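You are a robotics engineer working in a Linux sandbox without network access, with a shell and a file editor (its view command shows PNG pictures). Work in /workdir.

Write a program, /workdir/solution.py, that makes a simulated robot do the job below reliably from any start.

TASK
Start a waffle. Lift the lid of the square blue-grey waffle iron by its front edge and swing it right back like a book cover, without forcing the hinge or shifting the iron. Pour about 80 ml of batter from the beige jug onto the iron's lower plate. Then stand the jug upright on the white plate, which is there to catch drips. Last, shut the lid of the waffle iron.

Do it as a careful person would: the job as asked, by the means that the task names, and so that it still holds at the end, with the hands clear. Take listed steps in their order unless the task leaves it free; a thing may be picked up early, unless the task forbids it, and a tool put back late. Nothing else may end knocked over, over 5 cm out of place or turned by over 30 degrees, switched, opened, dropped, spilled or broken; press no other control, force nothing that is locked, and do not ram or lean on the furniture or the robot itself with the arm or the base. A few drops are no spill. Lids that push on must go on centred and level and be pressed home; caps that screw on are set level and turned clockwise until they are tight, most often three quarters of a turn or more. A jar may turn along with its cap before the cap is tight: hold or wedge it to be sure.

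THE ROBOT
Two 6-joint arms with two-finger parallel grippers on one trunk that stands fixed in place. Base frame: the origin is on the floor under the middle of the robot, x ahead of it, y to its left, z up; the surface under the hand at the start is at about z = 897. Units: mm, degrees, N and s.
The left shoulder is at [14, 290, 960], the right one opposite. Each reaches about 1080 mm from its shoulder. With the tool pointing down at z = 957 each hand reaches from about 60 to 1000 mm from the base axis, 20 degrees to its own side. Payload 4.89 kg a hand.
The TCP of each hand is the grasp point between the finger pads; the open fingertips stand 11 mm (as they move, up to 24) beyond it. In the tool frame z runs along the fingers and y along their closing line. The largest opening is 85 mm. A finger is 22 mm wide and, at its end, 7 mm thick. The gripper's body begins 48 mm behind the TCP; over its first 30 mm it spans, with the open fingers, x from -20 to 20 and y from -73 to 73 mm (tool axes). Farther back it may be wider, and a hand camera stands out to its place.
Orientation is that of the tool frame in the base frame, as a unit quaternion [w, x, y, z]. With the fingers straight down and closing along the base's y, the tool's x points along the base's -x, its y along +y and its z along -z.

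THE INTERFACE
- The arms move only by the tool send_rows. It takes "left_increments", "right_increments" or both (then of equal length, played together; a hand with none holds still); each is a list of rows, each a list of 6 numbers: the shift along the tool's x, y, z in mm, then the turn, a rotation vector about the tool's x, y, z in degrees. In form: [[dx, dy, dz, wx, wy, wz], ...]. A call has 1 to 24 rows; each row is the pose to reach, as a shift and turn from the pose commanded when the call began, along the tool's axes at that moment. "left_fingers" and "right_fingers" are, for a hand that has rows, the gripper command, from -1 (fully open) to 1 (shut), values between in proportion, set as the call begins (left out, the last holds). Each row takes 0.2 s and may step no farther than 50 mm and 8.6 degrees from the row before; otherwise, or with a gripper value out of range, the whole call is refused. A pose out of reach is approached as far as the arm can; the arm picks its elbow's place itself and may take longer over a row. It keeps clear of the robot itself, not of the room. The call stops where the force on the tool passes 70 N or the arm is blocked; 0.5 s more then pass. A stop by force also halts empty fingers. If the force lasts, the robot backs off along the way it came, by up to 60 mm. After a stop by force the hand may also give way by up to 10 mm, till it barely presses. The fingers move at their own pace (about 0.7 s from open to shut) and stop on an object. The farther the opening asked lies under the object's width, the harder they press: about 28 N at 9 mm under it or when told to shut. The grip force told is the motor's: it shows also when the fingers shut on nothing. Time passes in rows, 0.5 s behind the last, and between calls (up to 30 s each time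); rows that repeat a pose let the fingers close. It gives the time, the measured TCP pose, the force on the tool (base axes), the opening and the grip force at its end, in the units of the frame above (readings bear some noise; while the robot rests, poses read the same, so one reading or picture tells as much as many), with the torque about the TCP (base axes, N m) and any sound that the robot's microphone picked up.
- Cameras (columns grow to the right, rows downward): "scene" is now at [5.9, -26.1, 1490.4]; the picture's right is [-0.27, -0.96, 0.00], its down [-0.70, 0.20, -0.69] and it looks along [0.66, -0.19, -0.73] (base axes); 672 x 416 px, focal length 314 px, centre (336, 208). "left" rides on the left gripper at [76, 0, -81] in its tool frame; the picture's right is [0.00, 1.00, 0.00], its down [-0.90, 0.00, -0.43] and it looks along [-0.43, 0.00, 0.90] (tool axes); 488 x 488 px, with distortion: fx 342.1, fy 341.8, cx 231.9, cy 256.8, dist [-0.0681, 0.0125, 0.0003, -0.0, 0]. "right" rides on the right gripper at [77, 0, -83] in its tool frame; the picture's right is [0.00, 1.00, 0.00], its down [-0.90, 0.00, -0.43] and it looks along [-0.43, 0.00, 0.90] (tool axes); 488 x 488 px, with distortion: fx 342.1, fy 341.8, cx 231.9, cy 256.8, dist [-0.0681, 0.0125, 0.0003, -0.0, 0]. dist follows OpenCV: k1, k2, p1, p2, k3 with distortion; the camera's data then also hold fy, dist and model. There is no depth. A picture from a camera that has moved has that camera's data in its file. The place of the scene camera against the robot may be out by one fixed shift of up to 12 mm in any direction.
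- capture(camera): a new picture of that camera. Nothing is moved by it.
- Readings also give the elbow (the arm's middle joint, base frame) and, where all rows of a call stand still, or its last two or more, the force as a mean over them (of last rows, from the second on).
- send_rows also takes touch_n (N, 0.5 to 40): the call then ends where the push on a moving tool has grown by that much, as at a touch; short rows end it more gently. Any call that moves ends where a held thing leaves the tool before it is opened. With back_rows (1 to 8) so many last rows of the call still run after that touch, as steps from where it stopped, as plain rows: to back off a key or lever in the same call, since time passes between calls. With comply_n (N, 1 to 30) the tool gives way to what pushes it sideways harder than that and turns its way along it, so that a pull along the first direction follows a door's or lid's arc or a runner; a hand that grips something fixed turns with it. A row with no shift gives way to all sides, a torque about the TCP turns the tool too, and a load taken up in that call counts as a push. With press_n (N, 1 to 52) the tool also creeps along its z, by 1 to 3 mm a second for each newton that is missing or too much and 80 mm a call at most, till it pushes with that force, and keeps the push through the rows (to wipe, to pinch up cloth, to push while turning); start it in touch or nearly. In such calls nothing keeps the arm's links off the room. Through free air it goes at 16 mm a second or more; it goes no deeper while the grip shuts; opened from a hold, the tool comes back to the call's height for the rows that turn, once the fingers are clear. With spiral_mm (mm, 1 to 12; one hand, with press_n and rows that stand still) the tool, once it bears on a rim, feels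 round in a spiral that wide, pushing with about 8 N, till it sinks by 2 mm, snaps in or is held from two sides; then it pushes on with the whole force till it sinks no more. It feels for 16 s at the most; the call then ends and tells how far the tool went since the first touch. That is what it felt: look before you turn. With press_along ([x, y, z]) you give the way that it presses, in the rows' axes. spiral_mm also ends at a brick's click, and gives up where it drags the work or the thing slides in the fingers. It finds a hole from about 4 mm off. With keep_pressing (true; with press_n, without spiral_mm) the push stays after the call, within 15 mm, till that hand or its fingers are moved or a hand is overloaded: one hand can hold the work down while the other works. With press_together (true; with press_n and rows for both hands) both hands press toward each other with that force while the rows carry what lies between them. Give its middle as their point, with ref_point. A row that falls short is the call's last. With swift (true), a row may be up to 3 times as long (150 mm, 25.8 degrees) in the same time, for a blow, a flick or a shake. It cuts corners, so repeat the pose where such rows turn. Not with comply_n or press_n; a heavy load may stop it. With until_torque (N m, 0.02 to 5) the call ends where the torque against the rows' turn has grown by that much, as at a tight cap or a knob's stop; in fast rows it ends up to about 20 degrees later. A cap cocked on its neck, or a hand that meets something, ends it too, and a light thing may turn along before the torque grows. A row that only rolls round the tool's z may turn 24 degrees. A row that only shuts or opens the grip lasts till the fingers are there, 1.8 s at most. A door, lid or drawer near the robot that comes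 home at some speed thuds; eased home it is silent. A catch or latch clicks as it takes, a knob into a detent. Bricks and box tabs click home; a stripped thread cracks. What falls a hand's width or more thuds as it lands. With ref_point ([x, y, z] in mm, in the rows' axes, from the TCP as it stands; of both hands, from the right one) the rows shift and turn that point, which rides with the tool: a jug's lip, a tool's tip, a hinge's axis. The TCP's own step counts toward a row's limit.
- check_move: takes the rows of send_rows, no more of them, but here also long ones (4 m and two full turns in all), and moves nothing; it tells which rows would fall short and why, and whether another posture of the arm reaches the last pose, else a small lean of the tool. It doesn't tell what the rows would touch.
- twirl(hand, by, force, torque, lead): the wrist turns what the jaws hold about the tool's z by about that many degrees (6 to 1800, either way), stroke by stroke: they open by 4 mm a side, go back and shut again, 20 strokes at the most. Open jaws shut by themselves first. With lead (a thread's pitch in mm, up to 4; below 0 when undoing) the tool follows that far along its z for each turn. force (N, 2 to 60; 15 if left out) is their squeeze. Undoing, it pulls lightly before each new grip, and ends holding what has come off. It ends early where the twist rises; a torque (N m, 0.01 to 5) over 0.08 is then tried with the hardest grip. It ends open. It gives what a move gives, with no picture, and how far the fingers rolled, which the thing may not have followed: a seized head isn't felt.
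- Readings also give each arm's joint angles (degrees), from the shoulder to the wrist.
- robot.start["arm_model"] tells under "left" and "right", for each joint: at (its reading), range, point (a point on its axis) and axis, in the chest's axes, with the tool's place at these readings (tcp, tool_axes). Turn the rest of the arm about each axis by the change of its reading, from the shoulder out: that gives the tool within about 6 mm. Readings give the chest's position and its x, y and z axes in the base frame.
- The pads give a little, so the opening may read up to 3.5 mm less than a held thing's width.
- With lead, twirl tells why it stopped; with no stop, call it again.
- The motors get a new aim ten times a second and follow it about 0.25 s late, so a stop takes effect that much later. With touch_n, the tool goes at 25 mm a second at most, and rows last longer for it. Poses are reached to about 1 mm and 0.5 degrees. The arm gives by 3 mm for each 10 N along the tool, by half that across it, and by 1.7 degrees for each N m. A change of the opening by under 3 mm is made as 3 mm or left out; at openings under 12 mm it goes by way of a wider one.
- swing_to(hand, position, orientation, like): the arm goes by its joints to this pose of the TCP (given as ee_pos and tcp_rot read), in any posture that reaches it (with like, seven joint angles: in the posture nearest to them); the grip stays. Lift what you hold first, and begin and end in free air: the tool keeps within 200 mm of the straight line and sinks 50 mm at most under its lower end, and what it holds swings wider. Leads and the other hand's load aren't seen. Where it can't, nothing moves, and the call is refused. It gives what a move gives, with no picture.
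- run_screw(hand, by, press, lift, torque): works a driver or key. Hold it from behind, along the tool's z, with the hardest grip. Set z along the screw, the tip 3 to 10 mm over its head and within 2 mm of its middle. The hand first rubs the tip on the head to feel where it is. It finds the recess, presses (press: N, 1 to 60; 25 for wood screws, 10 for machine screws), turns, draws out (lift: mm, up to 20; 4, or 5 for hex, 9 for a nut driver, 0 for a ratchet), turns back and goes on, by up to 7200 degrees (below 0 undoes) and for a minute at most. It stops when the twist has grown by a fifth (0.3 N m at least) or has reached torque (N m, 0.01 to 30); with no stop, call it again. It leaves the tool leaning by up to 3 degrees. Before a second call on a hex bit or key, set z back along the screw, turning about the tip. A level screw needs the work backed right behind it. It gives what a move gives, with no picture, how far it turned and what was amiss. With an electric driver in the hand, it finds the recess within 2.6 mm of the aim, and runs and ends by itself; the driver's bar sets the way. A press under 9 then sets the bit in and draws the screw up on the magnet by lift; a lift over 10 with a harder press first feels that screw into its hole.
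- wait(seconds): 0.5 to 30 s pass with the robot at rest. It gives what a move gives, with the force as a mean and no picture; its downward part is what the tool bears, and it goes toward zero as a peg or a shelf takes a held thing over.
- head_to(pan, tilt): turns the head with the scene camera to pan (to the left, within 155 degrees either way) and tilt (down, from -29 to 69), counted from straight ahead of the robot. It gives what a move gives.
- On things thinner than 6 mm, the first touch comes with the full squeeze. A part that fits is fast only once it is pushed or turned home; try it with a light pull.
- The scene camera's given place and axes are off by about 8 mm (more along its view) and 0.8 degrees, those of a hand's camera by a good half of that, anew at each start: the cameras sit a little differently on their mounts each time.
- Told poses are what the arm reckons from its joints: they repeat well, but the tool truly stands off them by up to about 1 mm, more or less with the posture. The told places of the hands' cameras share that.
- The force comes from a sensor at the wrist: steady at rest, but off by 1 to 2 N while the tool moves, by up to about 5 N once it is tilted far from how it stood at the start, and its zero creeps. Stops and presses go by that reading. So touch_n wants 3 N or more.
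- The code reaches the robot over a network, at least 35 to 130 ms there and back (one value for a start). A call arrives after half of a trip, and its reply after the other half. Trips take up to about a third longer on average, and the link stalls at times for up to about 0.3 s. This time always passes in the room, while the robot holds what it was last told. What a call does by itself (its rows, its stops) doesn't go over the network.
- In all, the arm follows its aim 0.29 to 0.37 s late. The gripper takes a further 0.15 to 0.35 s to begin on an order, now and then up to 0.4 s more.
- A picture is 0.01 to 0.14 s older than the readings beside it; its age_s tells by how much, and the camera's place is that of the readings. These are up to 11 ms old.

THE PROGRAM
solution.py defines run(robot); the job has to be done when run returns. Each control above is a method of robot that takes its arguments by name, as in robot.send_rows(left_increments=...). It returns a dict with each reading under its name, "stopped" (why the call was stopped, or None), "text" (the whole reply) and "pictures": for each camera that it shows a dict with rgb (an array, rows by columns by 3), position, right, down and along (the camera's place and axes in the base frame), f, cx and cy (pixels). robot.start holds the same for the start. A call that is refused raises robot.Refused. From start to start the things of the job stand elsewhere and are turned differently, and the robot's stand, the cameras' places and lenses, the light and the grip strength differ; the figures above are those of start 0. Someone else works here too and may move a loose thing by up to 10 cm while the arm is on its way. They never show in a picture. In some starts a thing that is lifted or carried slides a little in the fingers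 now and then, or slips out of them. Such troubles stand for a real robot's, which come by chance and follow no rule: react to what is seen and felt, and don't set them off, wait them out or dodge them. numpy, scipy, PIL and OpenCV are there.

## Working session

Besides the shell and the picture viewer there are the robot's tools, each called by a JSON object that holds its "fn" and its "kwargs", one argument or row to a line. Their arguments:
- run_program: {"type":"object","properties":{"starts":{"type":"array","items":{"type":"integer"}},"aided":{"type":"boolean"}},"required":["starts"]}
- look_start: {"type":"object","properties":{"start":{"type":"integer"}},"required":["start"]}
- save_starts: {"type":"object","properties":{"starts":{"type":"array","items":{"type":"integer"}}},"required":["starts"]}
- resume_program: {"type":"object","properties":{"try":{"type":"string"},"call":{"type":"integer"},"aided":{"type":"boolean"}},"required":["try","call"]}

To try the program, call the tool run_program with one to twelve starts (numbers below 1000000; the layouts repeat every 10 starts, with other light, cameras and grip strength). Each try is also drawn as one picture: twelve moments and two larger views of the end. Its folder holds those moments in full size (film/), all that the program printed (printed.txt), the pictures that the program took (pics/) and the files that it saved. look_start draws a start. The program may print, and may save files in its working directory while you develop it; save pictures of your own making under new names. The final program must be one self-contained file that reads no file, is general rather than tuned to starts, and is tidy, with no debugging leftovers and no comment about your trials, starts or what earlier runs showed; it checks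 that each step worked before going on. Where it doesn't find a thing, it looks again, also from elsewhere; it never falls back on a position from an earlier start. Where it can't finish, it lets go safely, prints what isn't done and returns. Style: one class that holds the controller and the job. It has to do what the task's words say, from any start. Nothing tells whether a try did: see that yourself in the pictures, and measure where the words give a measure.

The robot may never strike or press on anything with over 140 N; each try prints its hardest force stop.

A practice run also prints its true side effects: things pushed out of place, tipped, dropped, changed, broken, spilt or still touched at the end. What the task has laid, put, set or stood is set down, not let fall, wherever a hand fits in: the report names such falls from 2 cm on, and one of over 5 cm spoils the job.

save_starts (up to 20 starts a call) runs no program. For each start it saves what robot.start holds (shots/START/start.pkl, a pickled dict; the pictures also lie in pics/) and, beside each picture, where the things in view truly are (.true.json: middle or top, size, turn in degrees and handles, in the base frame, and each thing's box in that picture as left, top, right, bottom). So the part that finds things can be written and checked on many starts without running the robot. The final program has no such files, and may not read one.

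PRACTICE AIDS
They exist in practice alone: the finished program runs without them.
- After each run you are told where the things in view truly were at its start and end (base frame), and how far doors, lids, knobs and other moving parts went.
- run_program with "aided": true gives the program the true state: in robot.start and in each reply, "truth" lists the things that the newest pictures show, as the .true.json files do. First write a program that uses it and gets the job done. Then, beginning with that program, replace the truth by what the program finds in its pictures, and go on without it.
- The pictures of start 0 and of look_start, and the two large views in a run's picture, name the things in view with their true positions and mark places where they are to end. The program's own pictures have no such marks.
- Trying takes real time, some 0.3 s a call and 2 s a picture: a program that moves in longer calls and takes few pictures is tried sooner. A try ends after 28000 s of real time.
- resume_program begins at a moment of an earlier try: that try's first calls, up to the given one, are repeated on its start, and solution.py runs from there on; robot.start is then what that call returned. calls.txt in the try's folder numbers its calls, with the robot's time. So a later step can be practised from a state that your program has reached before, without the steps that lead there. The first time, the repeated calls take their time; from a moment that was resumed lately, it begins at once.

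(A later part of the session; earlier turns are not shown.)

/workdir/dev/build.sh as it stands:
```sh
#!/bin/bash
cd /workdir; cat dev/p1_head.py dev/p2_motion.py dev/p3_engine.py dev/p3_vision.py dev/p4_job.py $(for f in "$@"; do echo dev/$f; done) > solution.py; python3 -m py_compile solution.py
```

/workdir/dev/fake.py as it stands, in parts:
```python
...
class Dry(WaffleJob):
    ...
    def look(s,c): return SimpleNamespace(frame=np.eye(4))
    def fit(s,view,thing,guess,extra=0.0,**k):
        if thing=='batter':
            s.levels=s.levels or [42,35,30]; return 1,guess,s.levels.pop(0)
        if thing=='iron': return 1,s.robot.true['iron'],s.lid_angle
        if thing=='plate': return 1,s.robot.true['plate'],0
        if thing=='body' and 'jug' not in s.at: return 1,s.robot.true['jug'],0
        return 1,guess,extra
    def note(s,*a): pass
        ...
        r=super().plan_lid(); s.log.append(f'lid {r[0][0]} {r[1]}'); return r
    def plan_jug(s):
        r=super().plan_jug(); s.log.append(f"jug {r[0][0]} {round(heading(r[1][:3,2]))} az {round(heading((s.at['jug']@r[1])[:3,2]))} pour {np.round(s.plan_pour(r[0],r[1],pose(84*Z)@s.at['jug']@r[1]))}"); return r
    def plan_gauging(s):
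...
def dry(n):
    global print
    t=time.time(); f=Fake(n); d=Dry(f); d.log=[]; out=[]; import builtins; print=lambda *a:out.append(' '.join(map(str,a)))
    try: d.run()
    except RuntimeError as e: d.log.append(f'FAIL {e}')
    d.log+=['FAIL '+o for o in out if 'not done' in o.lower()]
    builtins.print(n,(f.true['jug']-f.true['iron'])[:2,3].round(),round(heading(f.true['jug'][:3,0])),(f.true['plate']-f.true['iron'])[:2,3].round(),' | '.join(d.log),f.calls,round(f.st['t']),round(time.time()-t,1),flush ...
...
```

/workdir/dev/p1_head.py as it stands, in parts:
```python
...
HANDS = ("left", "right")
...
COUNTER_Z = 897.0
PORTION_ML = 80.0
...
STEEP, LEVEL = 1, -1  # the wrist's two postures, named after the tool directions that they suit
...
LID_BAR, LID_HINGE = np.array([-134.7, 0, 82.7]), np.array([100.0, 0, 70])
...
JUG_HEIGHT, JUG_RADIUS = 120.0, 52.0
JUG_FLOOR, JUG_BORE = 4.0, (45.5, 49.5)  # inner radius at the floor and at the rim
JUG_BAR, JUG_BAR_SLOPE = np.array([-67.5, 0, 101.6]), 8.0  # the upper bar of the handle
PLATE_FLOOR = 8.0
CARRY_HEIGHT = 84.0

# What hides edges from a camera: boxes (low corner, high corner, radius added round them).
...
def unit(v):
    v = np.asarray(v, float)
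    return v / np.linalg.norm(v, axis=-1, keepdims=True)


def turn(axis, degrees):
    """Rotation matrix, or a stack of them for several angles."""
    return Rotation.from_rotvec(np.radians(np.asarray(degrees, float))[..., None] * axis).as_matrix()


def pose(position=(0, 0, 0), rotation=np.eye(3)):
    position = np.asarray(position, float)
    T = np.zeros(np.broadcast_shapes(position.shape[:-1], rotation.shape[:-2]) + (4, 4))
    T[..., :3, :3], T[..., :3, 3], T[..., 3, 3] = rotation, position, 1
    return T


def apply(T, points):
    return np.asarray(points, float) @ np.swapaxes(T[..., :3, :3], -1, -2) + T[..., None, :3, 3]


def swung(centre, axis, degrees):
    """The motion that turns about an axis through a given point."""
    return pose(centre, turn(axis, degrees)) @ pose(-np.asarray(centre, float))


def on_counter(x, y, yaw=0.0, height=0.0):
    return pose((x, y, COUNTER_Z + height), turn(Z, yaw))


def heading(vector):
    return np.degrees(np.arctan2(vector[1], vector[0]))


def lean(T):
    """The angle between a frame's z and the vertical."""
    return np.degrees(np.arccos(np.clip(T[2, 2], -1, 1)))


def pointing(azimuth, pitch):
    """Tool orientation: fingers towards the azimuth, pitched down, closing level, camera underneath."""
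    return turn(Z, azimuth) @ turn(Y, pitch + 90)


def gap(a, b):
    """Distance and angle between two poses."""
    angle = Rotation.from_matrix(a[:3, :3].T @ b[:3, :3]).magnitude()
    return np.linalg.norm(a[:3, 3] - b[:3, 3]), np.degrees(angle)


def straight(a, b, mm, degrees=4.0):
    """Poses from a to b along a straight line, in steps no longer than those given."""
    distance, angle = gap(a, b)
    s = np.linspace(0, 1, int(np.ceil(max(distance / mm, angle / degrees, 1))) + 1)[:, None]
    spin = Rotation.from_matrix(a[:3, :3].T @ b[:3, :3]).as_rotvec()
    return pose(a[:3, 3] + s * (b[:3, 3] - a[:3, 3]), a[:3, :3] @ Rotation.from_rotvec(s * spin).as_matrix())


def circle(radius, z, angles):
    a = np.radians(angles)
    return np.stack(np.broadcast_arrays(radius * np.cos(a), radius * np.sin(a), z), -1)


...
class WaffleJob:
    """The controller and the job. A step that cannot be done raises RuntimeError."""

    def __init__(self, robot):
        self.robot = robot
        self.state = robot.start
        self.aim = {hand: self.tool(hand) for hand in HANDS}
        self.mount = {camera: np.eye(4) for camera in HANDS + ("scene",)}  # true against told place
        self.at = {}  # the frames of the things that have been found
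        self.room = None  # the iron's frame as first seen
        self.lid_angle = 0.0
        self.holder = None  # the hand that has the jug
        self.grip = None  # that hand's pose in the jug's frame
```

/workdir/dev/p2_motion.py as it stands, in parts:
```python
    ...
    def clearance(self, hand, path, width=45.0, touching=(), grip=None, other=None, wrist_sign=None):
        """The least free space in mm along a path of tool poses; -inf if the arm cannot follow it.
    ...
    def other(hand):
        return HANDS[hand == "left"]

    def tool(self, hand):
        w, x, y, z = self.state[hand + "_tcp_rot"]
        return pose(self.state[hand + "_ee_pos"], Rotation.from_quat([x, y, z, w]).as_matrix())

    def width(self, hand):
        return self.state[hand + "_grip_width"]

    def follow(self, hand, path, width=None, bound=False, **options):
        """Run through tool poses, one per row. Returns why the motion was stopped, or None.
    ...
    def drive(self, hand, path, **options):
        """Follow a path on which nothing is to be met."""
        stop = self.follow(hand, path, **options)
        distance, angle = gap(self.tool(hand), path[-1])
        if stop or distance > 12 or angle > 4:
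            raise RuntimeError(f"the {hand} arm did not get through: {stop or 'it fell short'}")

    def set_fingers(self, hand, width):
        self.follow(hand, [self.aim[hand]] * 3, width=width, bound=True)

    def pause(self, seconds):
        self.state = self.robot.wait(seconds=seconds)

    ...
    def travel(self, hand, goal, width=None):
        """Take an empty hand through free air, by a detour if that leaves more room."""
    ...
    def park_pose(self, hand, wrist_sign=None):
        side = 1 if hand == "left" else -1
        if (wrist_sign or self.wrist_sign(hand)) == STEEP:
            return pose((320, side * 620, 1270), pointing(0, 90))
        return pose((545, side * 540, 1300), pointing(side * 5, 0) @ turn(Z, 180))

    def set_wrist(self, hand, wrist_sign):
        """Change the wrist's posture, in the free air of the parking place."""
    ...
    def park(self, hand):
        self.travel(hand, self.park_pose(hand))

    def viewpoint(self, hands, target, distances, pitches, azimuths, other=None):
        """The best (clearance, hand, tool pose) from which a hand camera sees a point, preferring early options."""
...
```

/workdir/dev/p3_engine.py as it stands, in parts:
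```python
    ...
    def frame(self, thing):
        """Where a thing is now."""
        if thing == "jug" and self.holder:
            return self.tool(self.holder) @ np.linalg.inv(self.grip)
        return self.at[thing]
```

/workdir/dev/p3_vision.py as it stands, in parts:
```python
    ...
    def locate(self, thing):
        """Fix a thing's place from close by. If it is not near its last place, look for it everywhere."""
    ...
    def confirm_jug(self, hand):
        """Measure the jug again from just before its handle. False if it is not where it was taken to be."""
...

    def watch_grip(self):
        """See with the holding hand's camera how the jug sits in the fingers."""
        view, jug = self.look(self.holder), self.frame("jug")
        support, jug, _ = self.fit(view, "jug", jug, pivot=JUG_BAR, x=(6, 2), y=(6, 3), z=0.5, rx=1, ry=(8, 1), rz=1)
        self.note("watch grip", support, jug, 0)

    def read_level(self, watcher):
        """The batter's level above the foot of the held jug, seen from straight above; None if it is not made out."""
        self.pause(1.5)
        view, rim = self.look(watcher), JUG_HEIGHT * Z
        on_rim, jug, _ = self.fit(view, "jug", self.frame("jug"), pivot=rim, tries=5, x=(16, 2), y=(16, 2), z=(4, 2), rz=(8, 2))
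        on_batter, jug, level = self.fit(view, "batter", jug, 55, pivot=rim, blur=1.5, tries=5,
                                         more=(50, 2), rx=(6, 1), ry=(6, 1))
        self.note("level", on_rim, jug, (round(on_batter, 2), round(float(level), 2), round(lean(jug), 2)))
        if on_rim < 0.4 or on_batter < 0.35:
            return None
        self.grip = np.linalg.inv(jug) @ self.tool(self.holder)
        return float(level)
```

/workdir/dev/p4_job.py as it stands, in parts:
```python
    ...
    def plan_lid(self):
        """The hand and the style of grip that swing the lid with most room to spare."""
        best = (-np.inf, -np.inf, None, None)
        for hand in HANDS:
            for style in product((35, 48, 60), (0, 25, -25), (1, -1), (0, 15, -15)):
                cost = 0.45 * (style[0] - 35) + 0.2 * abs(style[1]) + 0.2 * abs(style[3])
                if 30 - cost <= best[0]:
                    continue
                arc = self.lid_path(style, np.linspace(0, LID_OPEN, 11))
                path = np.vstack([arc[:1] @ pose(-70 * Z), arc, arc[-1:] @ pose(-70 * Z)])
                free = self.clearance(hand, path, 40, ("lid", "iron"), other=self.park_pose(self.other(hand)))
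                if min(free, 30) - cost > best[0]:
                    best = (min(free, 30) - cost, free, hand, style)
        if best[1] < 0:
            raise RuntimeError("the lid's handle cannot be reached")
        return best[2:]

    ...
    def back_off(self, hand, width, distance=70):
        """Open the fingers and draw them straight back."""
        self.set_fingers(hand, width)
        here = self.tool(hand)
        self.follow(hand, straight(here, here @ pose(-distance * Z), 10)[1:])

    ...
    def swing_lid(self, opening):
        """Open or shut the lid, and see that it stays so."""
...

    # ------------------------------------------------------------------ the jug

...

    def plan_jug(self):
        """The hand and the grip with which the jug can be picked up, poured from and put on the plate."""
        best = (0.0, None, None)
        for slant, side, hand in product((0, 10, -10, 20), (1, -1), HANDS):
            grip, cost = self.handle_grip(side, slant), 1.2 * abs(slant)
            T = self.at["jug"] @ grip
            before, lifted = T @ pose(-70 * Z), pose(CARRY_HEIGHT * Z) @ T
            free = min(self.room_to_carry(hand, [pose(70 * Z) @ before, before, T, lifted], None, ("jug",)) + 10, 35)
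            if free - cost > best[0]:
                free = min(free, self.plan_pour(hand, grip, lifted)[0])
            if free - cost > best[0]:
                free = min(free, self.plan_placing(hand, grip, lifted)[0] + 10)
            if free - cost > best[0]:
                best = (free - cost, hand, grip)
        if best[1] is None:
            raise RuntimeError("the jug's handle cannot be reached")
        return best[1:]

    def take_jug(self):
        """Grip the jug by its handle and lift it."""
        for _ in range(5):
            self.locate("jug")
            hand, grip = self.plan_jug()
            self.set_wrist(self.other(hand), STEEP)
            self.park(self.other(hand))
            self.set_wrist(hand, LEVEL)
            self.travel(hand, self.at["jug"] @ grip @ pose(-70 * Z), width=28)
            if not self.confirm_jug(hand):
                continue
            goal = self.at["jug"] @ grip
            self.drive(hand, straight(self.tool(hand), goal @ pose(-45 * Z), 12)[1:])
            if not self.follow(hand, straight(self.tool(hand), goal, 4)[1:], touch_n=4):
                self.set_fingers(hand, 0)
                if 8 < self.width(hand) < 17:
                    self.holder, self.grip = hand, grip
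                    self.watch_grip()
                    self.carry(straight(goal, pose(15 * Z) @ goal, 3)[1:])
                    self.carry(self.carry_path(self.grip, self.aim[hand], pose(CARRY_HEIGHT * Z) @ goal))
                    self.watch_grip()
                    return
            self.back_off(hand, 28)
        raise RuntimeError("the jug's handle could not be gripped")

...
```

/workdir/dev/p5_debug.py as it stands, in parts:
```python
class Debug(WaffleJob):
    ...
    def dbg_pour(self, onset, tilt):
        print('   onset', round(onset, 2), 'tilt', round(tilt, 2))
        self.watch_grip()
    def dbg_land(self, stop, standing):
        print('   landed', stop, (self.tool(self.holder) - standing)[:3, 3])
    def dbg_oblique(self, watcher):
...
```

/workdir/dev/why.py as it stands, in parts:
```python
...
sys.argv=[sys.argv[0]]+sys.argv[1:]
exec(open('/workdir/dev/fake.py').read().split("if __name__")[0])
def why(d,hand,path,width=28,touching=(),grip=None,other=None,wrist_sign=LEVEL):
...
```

View /workdir/dev/v.png

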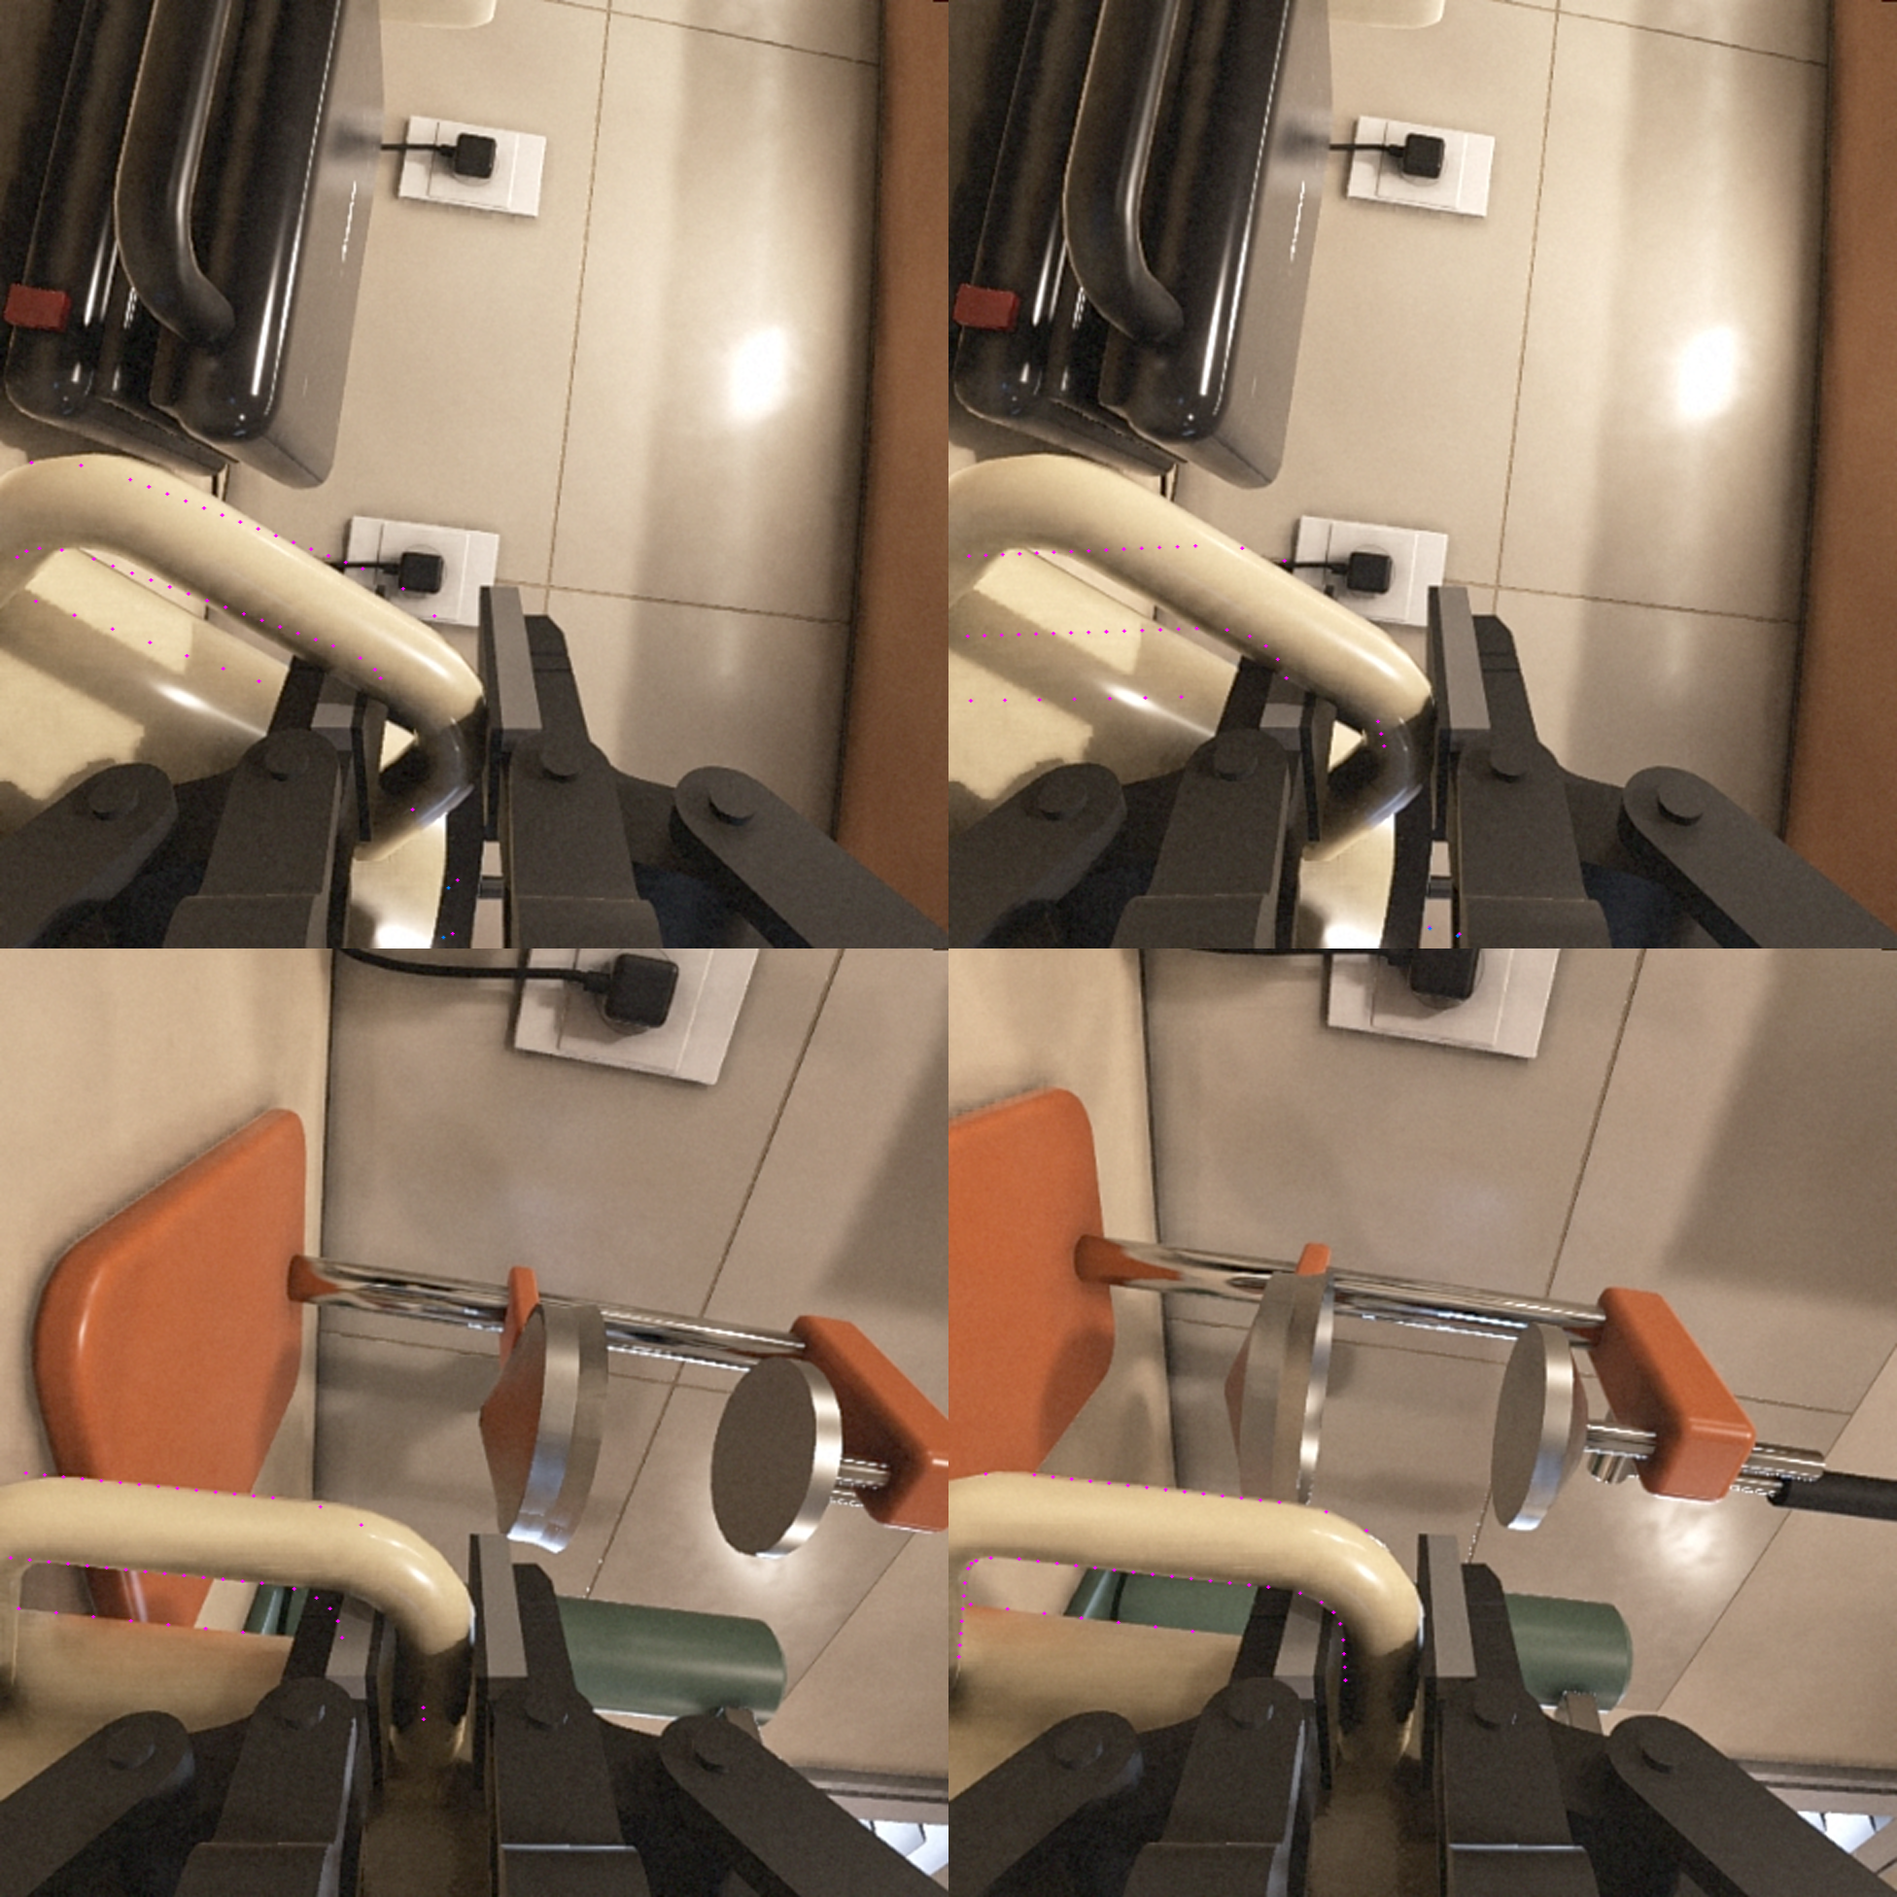

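```bash
cd /workdir; python3 - <<'EOF'
p='dev/p1_head.py'; s=open(p).read()
s=s.replace('''JUG_FLOOR, JUG_BORE = 4.0, (45.5, 49.5)  # inner radius at the floor and at the rim
JUG_BAR, JUG_BAR_SLOPE = np.array([-67.5, 0, 101.6]), 8.0  # the upper bar of the handle
PLATE_FLOOR = 8.0
CARRY_HEIGHT = 84.0
''','''JUG_FLOOR, JUG_BORE = 4.0, (45.0, 46.5)  # inner radius at the floor and at the rim
JUG_LIP = np.array([62.0, 0, 120])
JUG_BAR, JUG_BAR_SLOPE = np.array([-66.5, 0, 101.7]), 8.0  # the upper bar of the handle
PLATE_FLOOR = 8.0
CARRY_HEIGHT = 130.0  # of the jug's foot: it clears the pan even if it hangs from its handle
''')
s=s.replace('''        self.grip = None  # that hand's pose in the jug's frame
''','''        self.grip = None  # that hand's pose in the jug's frame
        self.grip_width = None  # the opening with that grip
        self.askew = False  # the jug has shifted since it was gripped
        self.full = None  # the ml in the jug before the pouring
''')
s=s.replace('''    """The controller and the job. A step that cannot be done raises RuntimeError."""''','''    """The controller and the job.

    A step that cannot be done raises RuntimeError; a jug that shifts in the fingers raises InterruptedError."""''')
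open(p,'w').write(s)

p='dev/p3_vision.py'; s=open(p).read()
a=s.index("    def watch_grip(self):"); b=s.index("    def read_level(")
s=s[:a]+'''    def seen_grip(self):
        """The holding hand's pose in the jug's frame as its camera sees the handle; None if that is not made out."""
        support, jug, _ = self.fit(self.look(self.holder), "handle", self.frame("jug") @ swung(JUG_BAR, Y, 18),
                                   pivot=JUG_BAR - (8, 0, 6), tries=6, x=(12, 2), y=3, z=(8, 2), rx=2, ry=(34, 2), rz=2)
        self.note("watch grip", support, jug, 0)
        return np.linalg.inv(jug) @ self.tool(self.holder) if support > 0.4 else None

'''+s[b:]
open(p,'w').write(s)

p='dev/p4_job.py'; s=open(p).read()
a=s.index("    # ------------------------------------------------------------------ the jug")
s=s[:a]+'''    # ------------------------------------------------------------------ planning for the jug

    @staticmethod
    def handle_grip(side, slant):
        """Tool pose in the jug's frame: level, from one side, with the handle's upper bar lying on the lower pad.

        The pads thus bear the jug's weight and moment without relying on friction."""
        rotation = turn(Y, -JUG_BAR_SLOPE) @ pointing(side * (90 - slant), 0) @ turn(Z, 90 * side)
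        return pose(JUG_BAR, rotation) @ pose(-2 * Z)

    @staticmethod
    def upright(grip, position, azimuth):
        """Jug poses, upright at a position and turned so that the hand that holds it points towards an azimuth."""
        return pose(position, turn(Z, np.asarray(azimuth) - heading(grip[:3, 2])))

    @staticmethod
    def raised(T, grip):
        """A tool pose lifted so that the jug is at carrying height."""
        return pose((COUNTER_Z + CARRY_HEIGHT - (T @ np.linalg.inv(grip))[2, 3]) * Z) @ T

    def carry_path(self, grip, start, goal, rows=None):
        """Tool poses that carry the jug, upright and with a soft start and end, between two tool poses."""
        a, b = (T @ np.linalg.inv(grip) for T in (start, goal))
        azimuths = heading(start[:3, 2]), heading(goal[:3, 2])
        if rows is None:
            rows = int(max(gap(a, b)[0] / 15, abs(azimuths[1] - azimuths[0]) / 4, gap(start, goal)[0] / 18)) + 4
        s = eased(rows)
        position = a[:3, 3] + s[:, None] * (b[:3, 3] - a[:3, 3])
        return self.upright(grip, position, azimuths[0] + s * (azimuths[1] - azimuths[0])) @ grip

    def pour_path(self, grip, azimuth, tilts):
        """Tool poses that tilt the jug, with its lip just short of the pan's middle and its handle at one height."""
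        facing = self.upright(grip, np.zeros(3), azimuth)[:3, :3]
        rotation = facing @ turn(Y, np.atleast_1d(tilts))
        height = CARRY_HEIGHT + JUG_BAR[2] + rotation[:, 2] @ (JUG_LIP - JUG_BAR)
        lip = self.at["iron"][:3, 3] - 10 * facing[:, 0] + height[:, None] * Z
        return pose(lip, rotation) @ pose(-JUG_LIP) @ grip

    def room_to_carry(self, hand, path, grip, touching=()):
        """The clearance for a level hand along a path, with the other hand parked."""
        return self.clearance(hand, path, 28, touching, grip, self.park_pose(self.other(hand), STEEP), LEVEL)

    def plan_pour(self, hand, grip, start):
        """The best (merit, hand azimuth) for pouring, coming from a tool pose."""
        options = []
        for azimuth in range(-80, 81, 10):
            tilting = self.pour_path(grip, azimuth, np.linspace(0, 72, 7))
            path = np.vstack([self.carry_path(grip, start, tilting[0], 6), tilting])
            free = self.room_to_carry(hand, path, grip, ("iron",))
            options.append((min(free, 35) - 0.02 * abs(azimuth - heading(start[:3, 2])), azimuth))
        return max(options)

    def plan_standing(self, hand, grip, start, spots, touching):
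        """The best (clearance, tool pose) with the jug standing on one of some spots, coming from a tool pose."""
        options = []
        for spot, azimuth in product(spots, range(-90, 91, 15)):
            jug = self.upright(grip, spot, azimuth)
            T = jug @ grip
            path = np.vstack([self.carry_path(grip, start, self.raised(T, grip), 5), [T]])
            free = min(self.room_to_carry(hand, path, grip, touching),
                       self.room_to_carry(hand, T @ pose(-70 * Z), None, ("jug",)))
            room_at_lid = np.linalg.norm(apply(jug, [JUG_BAR]) - apply(self.at["iron"], [LID_BAR - 60 * X]))
            merit = min(free, 20) + 0.05 * min(room_at_lid, 150) - 0.02 * sum(gap(start, T))
            options.append((merit, free, T))
        return max(options, key=lambda option: option[0])[1:]

    def plan_placing(self, hand, grip, start):
        """As plan_standing, for the plate: its middle, or a little beyond if that is close to the lid's handle."""
        middle = self.at["plate"][:3, 3] + PLATE_FLOOR * Z
        away = (middle - apply(self.at["iron"], [LID_BAR])[0]) * (1, 1, 0)
        spot = middle + np.clip(0.4 * (150 - np.linalg.norm(away)), 0, 12) * unit(away)
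        return self.plan_standing(hand, grip, start, [spot], ("counter", "plate"))

    def plan_jug(self, jug):
        """The best (merit, hand, grip) for picking the jug up, pouring from it and putting it on the plate."""
        best = (0.0, None, None)
        for slant, side, hand in product((0, 10, -10), (1, -1), HANDS):
            grip, cost = self.handle_grip(side, slant), 1.2 * abs(slant)
            T = jug @ grip
            before, lifted = T @ pose(-70 * Z), self.raised(T, grip)
            free = min(self.room_to_carry(hand, [pose(70 * Z) @ before, before, T, lifted], None, ("jug",)) + 10, 35)
            if free - cost > best[0]:
                free = min(free, self.plan_pour(hand, grip, lifted)[0])
            if free - cost > best[0]:
                free = min(free, self.plan_placing(hand, grip, lifted)[0] + 10)
            if free - cost > best[0]:
                best = (free - cost, hand, grip)
        return best

    def plan_turning(self):
        """A hand and the tool poses with which it turns the standing jug to where its handle is easy to take."""
        jug, best = self.at["jug"], (0.0, None, None)
        for angle in sorted(range(-180, 181, 15), key=abs)[1:]:
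            cost = 0.05 * abs(angle)
            if 25 - cost <= best[0]:
                break
            turning = jug @ pose(rotation=turn(Z, np.linspace(0, angle, abs(angle) // 3 + 1)))
            merit = min(self.plan_jug(turning[-1])[0], 25)
            for hand, roll in product(HANDS, (0, 180)):
                grip = pose(JUG_BAR - 4 * X, pointing(roll, 90))
                path = turning @ grip
                way = np.vstack([pose(70 * Z) @ path[:1], path[::5], pose(70 * Z) @ path[-1:]])
                free = self.clearance(hand, way, 34, ("counter",), grip, self.park_pose(self.other(hand), STEEP), STEEP)
                if min(merit, free + 10) - cost > best[0]:
                    best = (min(merit, free + 10) - cost, hand, path)
        return best[1:]

    def plan_gauging(self):
        """A tool pose for holding the jug, over the plate if possible, and one for looking straight into it."""
        hand, start = self.holder, self.aim[self.holder]
        spots = [self.at["plate"][:3, 3], *apply(self.room, [(-235, 0, 0), (-235, -100, 0)])] + CARRY_HEIGHT * Z
        best = (0.0, None, None)
        for (rank, spot), azimuth in product(enumerate(spots), (0, 30, -30, 60, -60)):
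            cost = 5 * rank + 0.02 * abs(azimuth - heading(start[:3, 2]))
            if 25 - cost <= best[0]:
                continue
            T = self.upright(self.grip, spot, azimuth) @ self.grip
            free = min(25, self.room_to_carry(hand, self.carry_path(self.grip, start, T, 5), self.grip),
                       self.plan_pour(hand, self.grip, T)[0])
            if free - cost > best[0]:
                room, _, view = self.viewpoint([self.other(hand)], spot + JUG_HEIGHT * Z, (165,), (103.5,),
                                               (0, 30, -30, 60, -60, 90, -90, 120, -120, 150, -150), other=T)
                if min(free, room) - cost > best[0]:
                    best = (min(free, room) - cost, T, view)
        if best[1] is None:
            raise RuntimeError("there is no place to look into the jug")
        return best[1:]

    # ------------------------------------------------------------------ handling the jug

    def make_ready(self, hand, wrist_sign):
        """Put one hand's wrist in a posture, and the other hand out of its way."""
        self.set_wrist(self.other(hand), STEEP)
        self.park(self.other(hand))
        self.set_wrist(hand, wrist_sign)

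    def grip_handle(self, hand, goal, opening):
        """Move straight in and close on the jug's handle. False, with the hand drawn back, if it is not there."""
        self.drive(hand, straight(self.tool(hand), goal @ pose(-45 * Z), 12)[1:])
        if not self.follow(hand, straight(self.tool(hand), goal, 4)[1:], touch_n=4):
            self.set_fingers(hand, 0)
            if 8 < self.width(hand) < 15.5:
                return True
        self.back_off(hand, opening)
        return False

    def turn_jug(self, hand, path):
        """Turn the standing jug on the spot, by its handle from above."""
        self.make_ready(hand, STEEP)
        self.travel(hand, path[0] @ pose(-70 * Z), width=34)
        if self.grip_handle(hand, path[0], 34):
            self.follow(hand, path[1:], bound=True)
            self.back_off(hand, 34)

    def take_jug(self):
        """Grip the jug by its handle and lift it."""
        for _ in range(6):
            self.locate("jug")
            merit, hand, grip = self.plan_jug(self.at["jug"])
            turner, turning = self.plan_turning() if merit < 5 else (None, None)
            if turner:
                self.turn_jug(turner, turning)
                continue
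            if not hand:
                break
            self.make_ready(hand, LEVEL)
            self.travel(hand, self.at["jug"] @ grip @ pose(-70 * Z), width=28)
            if self.confirm_jug(hand) and self.grip_handle(hand, self.at["jug"] @ grip, 28):
                self.holder, self.grip, self.grip_width, self.askew = hand, grip, self.width(hand), False
                self.carry(straight(self.aim[hand], pose(15 * Z) @ self.aim[hand], 3)[1:])
                self.bring(self.raised(self.aim[hand], grip))
                return self.check_grip()
        raise RuntimeError("the jug's handle could not be gripped")

    def check_width(self):
        if abs(self.width(self.holder) - self.grip_width) > 1.3:
            raise InterruptedError

    def check_grip(self):
        """See and feel that the jug still sits in the fingers as it did."""
        self.check_width()
        seen = self.seen_grip()
        if seen is not None and max(gap(seen, self.grip)) > 7:
            raise InterruptedError

    def carry(self, path):
        """Follow a path with the jug, feeling on the way that it stays put in the fingers."""
        for first in range(0, len(path), 12):
            try:
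                self.drive(self.holder, path[first:first + 12], bound=first > 0)
            finally:
                self.check_width()

    def bring(self, goal):
        self.carry(self.carry_path(self.grip, self.aim[self.holder], goal))

    def steady(self):
        """The jug has shifted in the fingers: see how it sits now and bring it upright, or give it up if it is gone."""
        hand, self.askew = self.holder, True
        print("The jug shifted in the fingers.")
        for _ in range(5):
            self.pause(0.5)
            if self.width(hand) < 5:
                self.at["jug"], self.holder = on_counter(*self.frame("jug")[:2, 3]), None
                return self.back_off(hand, 28)
            seen, here, self.grip_width = self.seen_grip(), self.tool(hand), self.width(hand)
            if seen is None:
                self.drive(hand, straight(here, pose((-10, 0, 15)) @ here, 8)[1:])
                continue
            self.grip = seen
            level = self.upright(seen, np.zeros(3), heading(here[:3, 2])) @ seen
            self.drive(hand, straight(here, pose(here[:3, 3] + 10 * Z, level[:3, :3]), 8, 3)[1:])
            self.drive(hand, self.carry_path(seen, self.aim[hand], self.raised(self.aim[hand], seen)))
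            if abs(self.width(hand) - self.grip_width) <= 1.3:
                return
        raise RuntimeError("the jug does not stay put in the fingers")

    def set_down(self, standing):
        """Lower the jug to where it should stand till its weight is taken, and draw the finger out of the handle."""
        hand = self.holder
        self.bring(pose(14 * Z) @ standing)
        stop = self.follow(hand, straight(self.tool(hand), pose(-12 * Z) @ standing, 1.1)[1:], touch_n=4.5)
        self.dbg_land(stop, standing)
        self.at["jug"], self.holder = standing @ np.linalg.inv(self.grip), None
        self.back_off(hand, 28)

    def set_aside(self):
        """Stand the jug on a free spot of the counter."""
        hand = self.holder
        spots = apply(self.room, list(product((-260, -210), range(-330, 100, 60), (0,))))
        free, T = self.plan_standing(hand, self.grip, self.aim[hand], spots, ("counter",))
        if free < 0:
            raise RuntimeError("there is no room to put the jug down")
        self.bring(self.raised(T, self.grip))
        self.set_down(T)

    def with_jug(self, task, regrip):
        """Do a task with the jug in hand. If it shifts in the fingers, right it, grip it anew if asked, and go on."""
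        for _ in range(8):
            try:
                if self.holder and self.askew and regrip:
                    self.set_aside()
                if not self.holder:
                    self.take_jug()
                return task()
            except InterruptedError:
                self.steady()
        raise RuntimeError("the jug does not stay put in the fingers")

    # ------------------------------------------------------------------ pouring

    def gauge(self, place, view):
        """Show the jug to the other hand's camera. Returns the ml in it and renews the knowledge of the grip."""
        watcher = self.other(self.holder)
        self.bring(place)
        for roll in (0, 25, -25):
            self.travel(watcher, swung(self.frame("jug")[:3, 3], Z, roll) @ view, width=85)
            level = self.read_level(watcher)
            if level is not None:
                self.dbg_oblique(watcher)
                break
        self.park(watcher)
        self.check_grip()
        if level is None:
            raise RuntimeError("the batter's level cannot be read")
        return self.volume_below(level)

    @staticmethod
    def volume_below(level):
        """The ml in the upright jug at a level above its foot."""
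        low, high = np.interp((JUG_FLOOR, level), (JUG_FLOOR, JUG_HEIGHT), JUG_BORE)
        return np.pi * (level - JUG_FLOOR) * (low * low + low * high + high * high) / 3000

    @staticmethod
    def tilt_that_keeps(volume):
        """The tilt at which just this many ml stay behind the lip."""
        tilts = np.arange(88.0, 0, -0.5)
        z = np.linspace(JUG_FLOOR, JUG_HEIGHT, 200)
        radius = np.interp(z, (JUG_FLOOR, JUG_HEIGHT), JUG_BORE)
        shore = np.clip((JUG_LIP[0] - (JUG_LIP[2] - z) / np.tan(np.radians(tilts))[:, None]) / radius, -1, 1)
        area = radius ** 2 * (np.arccos(shore) - shore * np.sqrt(1 - shore ** 2))
        return float(np.interp(volume, area.mean(1) * (JUG_HEIGHT - JUG_FLOOR) / 1000, tilts))

    def pour_once(self, onset, tilt):
        """Tilt the jug over the pan, slowly from where the batter reaches the lip, let it run, and right the jug."""
        hand, dry = self.holder, min(onset, tilt) - 10
        merit, azimuth = self.plan_pour(hand, self.grip, self.aim[hand])
        if merit < 0:
            raise RuntimeError("the pan cannot be reached with the jug")
        self.bring(self.pour_path(self.grip, azimuth, 0)[0])
        self.carry(self.pour_path(self.grip, azimuth, dry * eased(12)))
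        self.check_grip()
        try:
            self.carry(self.pour_path(self.grip, azimuth, np.linspace(dry, tilt, 25)[1:]))
            for _ in range(4):
                self.pause(1.5)
                self.check_width()
            self.dbg_pour(onset, tilt)
        finally:
            self.drive(hand, self.pour_path(self.grip, azimuth, lean(self.frame("jug")) - 25 * eased(10)))
        self.check_width()
        self.carry(self.pour_path(self.grip, azimuth, (tilt - 25) * (1 - eased(12))))

    def pour(self):
        """Pour the portion in a first, short helping and then the rest, gauging the jug in between."""
        place, view = self.plan_gauging()
        left = self.gauge(place, view)
        self.full = self.full or left
        share, excess = 0.55, 0.0
        for _ in range(5):
            missing = PORTION_ML - (self.full - left)
            if missing < 7:
                return print(f"Poured {self.full - left:.0f} ml.")
            tilt = self.tilt_that_keeps(left - share * missing) + excess
            self.pour_once(self.tilt_that_keeps(left), tilt)
            before, left = left, self.gauge(place, view)
            print(f"   poured {self.full - left:.0f} of {self.full:.0f}; excess {tilt - self.tilt_that_keeps(left):.2f}")
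            share, excess = (1.0, tilt - self.tilt_that_keeps(left)) if before - left > 5 else (share, excess + 1.5)
        raise RuntimeError(f"only {self.full - left:.0f} ml came out")

    # ------------------------------------------------------------------ the job

    def lower_onto_plate(self):
        """Hold the jug over the plate, see that the plate is there, and set the jug down."""
        hand = self.holder
        for _ in range(4):
            free, T = self.plan_placing(hand, self.grip, self.aim[hand])
            if free < 0 and self.askew:
                self.set_aside()
                return
            if free < 0:
                break
            self.bring(self.raised(T, self.grip))
            self.bring(pose(50 * Z) @ T)
            expected = self.at["plate"]
            self.locate("plate")
            self.park(self.other(hand))
            self.check_grip()
            shift = self.at["plate"][:3, 3] - expected[:3, 3]
            if np.linalg.norm(shift) < 25:
                self.bring(pose(shift + 30 * Z) @ T)
                return self.set_down(pose(shift) @ T)
            self.bring(self.raised(T, self.grip))
        raise RuntimeError("the plate cannot be reached with the jug")

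    def place_jug(self):
        """Stand the jug on the plate, and see that it stands there."""
        for _ in range(3):
            self.with_jug(self.lower_onto_plate, regrip=False)
            for hand in HANDS:
                self.set_wrist(hand, STEEP)
            self.locate("jug")
            self.locate("plate")
            if np.linalg.norm((self.at["jug"] - self.at["plate"])[:2, 3]) < 25:
                return
        raise RuntimeError("the jug does not stand on the plate")

    def withdraw(self):
        """Put down the jug if it is still held, and take the hands out of the way."""
        if self.holder:
            self.steady()
            self.with_jug(self.set_aside, regrip=False)
        for hand in HANDS:
            if self.width(hand) < 25:
                self.back_off(hand, 34)
            self.park(hand)

    def run(self):
        steps = [("find the iron, the jug and the plate", self.survey),
                 ("open the lid", lambda: self.swing_lid(True)),
                 ("pour the batter", lambda: self.with_jug(self.pour, regrip=True)),
                 ("stand the jug on the plate", self.place_jug),
                 ("shut the lid", lambda: self.swing_lid(False))]
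        try:
            while steps:
                steps[0][1]()
                print(round(self.state["t"]), "done:", steps[0][0])
                steps.pop(0)
        except (RuntimeError, self.robot.Refused) as trouble:
            print(f"Stopped, as {trouble}. Not done: {'; '.join(name for name, _ in steps)}.")
        try:
            self.withdraw()
        except (RuntimeError, InterruptedError, self.robot.Refused) as trouble:
            print(f"Not done: taking the hands away ({trouble}).")
'''
s=s.replace("product((35, 48, 60), (0, 25, -25), (1, -1), (0, 15, -15))","product((35, 48, 60, 72), (0, 25, -25), (1, -1), (0, 15, -15))")
s=s.replace("cost = 0.45 * (style[0] - 35)","cost = 0.4 * (style[0] - 35)")
open(p,'w').write(s)

p='dev/p1_head.py'; s=open(p).read()
s=s.replace('''def circle(radius''','''def eased(count):
    """Shares of a way, up to 1, with a soft start and end."""
    return (1 - np.cos(np.linspace(0, np.pi, count + 1)[1:])) / 2


def circle(radius''')
open(p,'w').write(s)

p='dev/p5_debug.py'; s=open(p).read()
s=s.replace("self.watch_grip()","self.seen_grip()")
s=s.replace("""    def plan_jug(self):
        r = WaffleJob.plan_jug(self); print('   jug plan', r[0], round(heading(r[1][:3, 2])), 'azimuth', round(heading((self.at['jug'] @ r[1])[:3, 2]))); return r""","""    def plan_jug(self, jug):
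        r = WaffleJob.plan_jug(self, jug)
        if jug is self.at['jug']: print('   jug plan', round(r[0]), r[1], r[1] and (round(heading(r[2][:3, 2])), 'azimuth', round(heading((jug @ r[2])[:3, 2]))))
        return r
    def steady(self):
        print(round(self.state['t']), '   SLID width', self.grip_width, '->', self.width(self.holder), self.state.get('stopped'))
        WaffleJob.steady(self)""")
open(p,'w').write(s)

p='dev/fake.py'; s=open(p).read()
s=s.replace("""    def plan_jug(s):
        r=super().plan_jug(); s.log.append(f"jug {r[0][0]} {round(heading(r[1][:3,2]))} az {round(heading((s.at['jug']@r[1])[:3,2]))} pour {np.round(s.plan_pour(r[0],r[1],pose(84*Z)@s.at['jug']@r[1]))}"); return r""","""    def plan_jug(s,jug):
        r=super().plan_jug(jug)
        if jug is s.at['jug'] and r[1]: s.log.append(f"jug {r[0]:.0f} {r[1][0]} {round(heading(r[2][:3,2]))} az {round(heading((jug@r[2])[:3,2]))}")
        return r
    def turn_jug(s,hand,path):
        super().turn_jug(hand,path); s.at['jug']=path[-1]@np.linalg.inv(path[0])@s.at['jug']; s.log.append(f'TURN {hand[0]} {3*len(path)-3}')
    def seen_grip(s): return s.grip""")
s=s.replace("if 'not done' in o.lower()]","if 'not done' in o.lower()]")
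open(p,'w').write(s)
EOF
python3 dev/fake.py 0 10;  python3 dev/fake.py 20 80 | cut -c1-230 | grep -E "FAIL|TURN"
```

```text
0 [-186. -328.] -100 [-230.  100.] lid l (35, 0, 1, 0) | jug 34 r 90 az -10 | gauge 0 30 | lid r (48, 0, -1, -15) 103 295 1.5
1 [-299. -216.] -106 [-265.  123.] lid l (35, 0, 1, 0) | jug 23 l 90 az -16 | gauge 0 -30 | lid l (60, 0, -1, 0) 107 306 1.2
2 [-214. -148.] -61 [-252.   93.] lid l (35, 0, 1, 0) | jug 35 r 90 az 29 | gauge 0 30 | lid l (60, 0, -1, -15) 100 291 1.5
3 [-262. -196.] -102 [-230.  100.] lid l (35, 0, 1, 0) | jug 5 l 80 az -22 | TURN l 15 | jug 25 l 90 az -27 | gauge 0 -30 | lid r (48, 0, -1, -15) 121 336 1.8
4 [-228. -267.] 122 [-265.  122.] lid l (35, 0, 1, 0) | jug 17 r -90 az 32 | gauge 0 30 | lid l (60, 0, -1, 0) 106 286 1.5
5 [-229. -317.] 101 [-264.   69.] lid l (35, 0, 1, 0) | jug 6 r -100 az 1 | gauge 0 0 | lid l (60, 0, -1, -15) 101 285 1.4
6 [-181. -192.] 14 [-262.  121.] lid l (35, 0, 1, 0) | jug 35 l -90 az -76 | gauge 124 -60 | lid l (60, 0, -1, 0) 101 286 1.5
7 [-243. -118.] -10 [-230.  100.] lid l (35, 0, 1, 0) | TURN l 15 | jug 32 l -90 az -85 | gauge 0 -60 | lid r (48, 0, -1, -15) 113 332 1.8
8 [-272. -138.] -120 [-230.  100.] lid l (35, 0, 1, 15) | jug 34 l 90 az -30 | gauge 0 -30 | lid l (60, 0, -1, -15) 107 293 1.2
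9 [-282. -163.] -130 [-254.  146.] lid l (35, 0, 1, 0) | jug 34 l 90 az -40 | gauge 147 -30 | lid l (60, 0, -1, 0) 106 289 1.3
20 [-246. -224.] -33 [-259.   97.] lid l (35, 0, 1, 0) | TURN l 30 | jug 33 r 90 az 27 | gauge 0 30 | FAIL Stopped, as no free way for the right arm. Not done: stand the jug on the plate; shut the lid. | FAIL Not done: taking the 
34 [-275. -129.] -6 [-253.  112.] lid l (35, 0, 1, 0) | TURN l 30 | jug 35 l -90 az -66 | gauge 113 -60 | lid l (60, 0, -1, 0) 108 298 1.8
36 [-256. -238.] 66 [-220.   84.] lid l (35, 0, 1, -15) | jug 3 l -100 az -34 | TURN r 30 | jug 35 l -90 az -54 | gauge 86 -60 | lid l (60, 0, -1, -15) 109 306 2.1
38 [-224. -273.] 156 [-229.  110.] lid l (35, 0, 1, 0) | TURN r 45 | jug 33 r -90 az 21 | gauge 0 30 | lid r (48, 0, -1, -15) 111 313 1.6
40 [-198. -171.] 69 [-218.   47.] lid l (35, 0, 1, 0) | jug 30 r -90 az -21 | gauge 0 0 | FAIL Stopped, as no free way for the right arm. Not done: stand the jug on the plate; shut the lid. | FAIL Not done: taking the hands away (
43 [-207. -320.] 31 [-264.  132.] lid l (35, 0, 1, 0) | TURN r 30 | jug 35 l -90 az -89 | gauge 135 -60 | lid r (48, 0, -1, 0) 114 315 2.0
47 [-197. -157.] 168 [-242.   51.] lid l (35, 0, 1, 0) | TURN r 45 | jug 34 r -90 az 33 | gauge 0 30 | FAIL Stopped, as the lid's handle cannot be reached. Not done: shut the lid. 87 264 1.8
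55 [-188. -130.] -3 [-254.   65.] lid l (35, 0, 1, 0) | TURN l 30 | jug 30 l -90 az -63 | gauge 68 -60 | lid l (60, 25, 1, 0) 107 295 2.0
57 [-203. -222.] -38 [-223.   77.] lid l (35, 0, 1, 0) | TURN r 30 | jug 35 r 90 az 22 | gauge 0 30 | lid l (60, 0, -1, -15) 114 315 1.8
60 [-241. -324.] 131 [-262.  149.] lid l (35, 0, 1, 0) | TURN r 60 | jug 30 r -90 az -19 | gauge 0 30 | lid r (48, 0, -1, 0) 116 314 1.9
64 [-231. -202.] 166 [-230.   45.] lid l (35, 0, 1, 0) | TURN l 45 | jug 30 l 90 az -59 | gauge 0 -30 | lid l (48, 25, -1, -15) 114 305 2.1
65 [-270. -211.] 159 [-246.   65.] lid l (35, 0, 1, 0) | TURN r 45 | jug 33 l 90 az -66 | gauge 0 -30 | lid l (60, 25, -1, 0) 114 311 2.0
66 [-178. -171.] -10 [-261.  109.] lid l (35, 0, 1, 0) | TURN l 30 | jug 35 l -90 az -70 | gauge 112 -60 | lid l (60, 0, -1, 0) 109 301 2.2
67 [-231. -301.] 35 [-239.   73.] lid l (35, 0, 1, 0) | TURN r 30 | jug 35 r -90 az -25 | gauge 0 0 | lid l (48, 25, 1, -15) 108 301 1.7
68 [-224. -135.] 171 [-231.  109.] lid l (35, 0, 1, 0) | TURN l 30 | jug 32 r -90 az 51 | gauge 0 60 | lid r (48, 0, -1, -15) 110 303 1.3
69 [-214. -209.] -8 [-222.  121.] lid l (35, 0, 1, 0) | TURN l 15 | jug 35 l -90 az -83 | gauge 122 -60 | lid l (48, 0, -1, 0) 115 314 1.4
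75 [-253. -295.] 156 [-232.  115.] lid l (35, 0, 1, 0) | TURN r 30 | jug 25 l 90 az -84 | gauge 0 -30 | lid l (60, 0, -1, 0) 116 325 1.7
```

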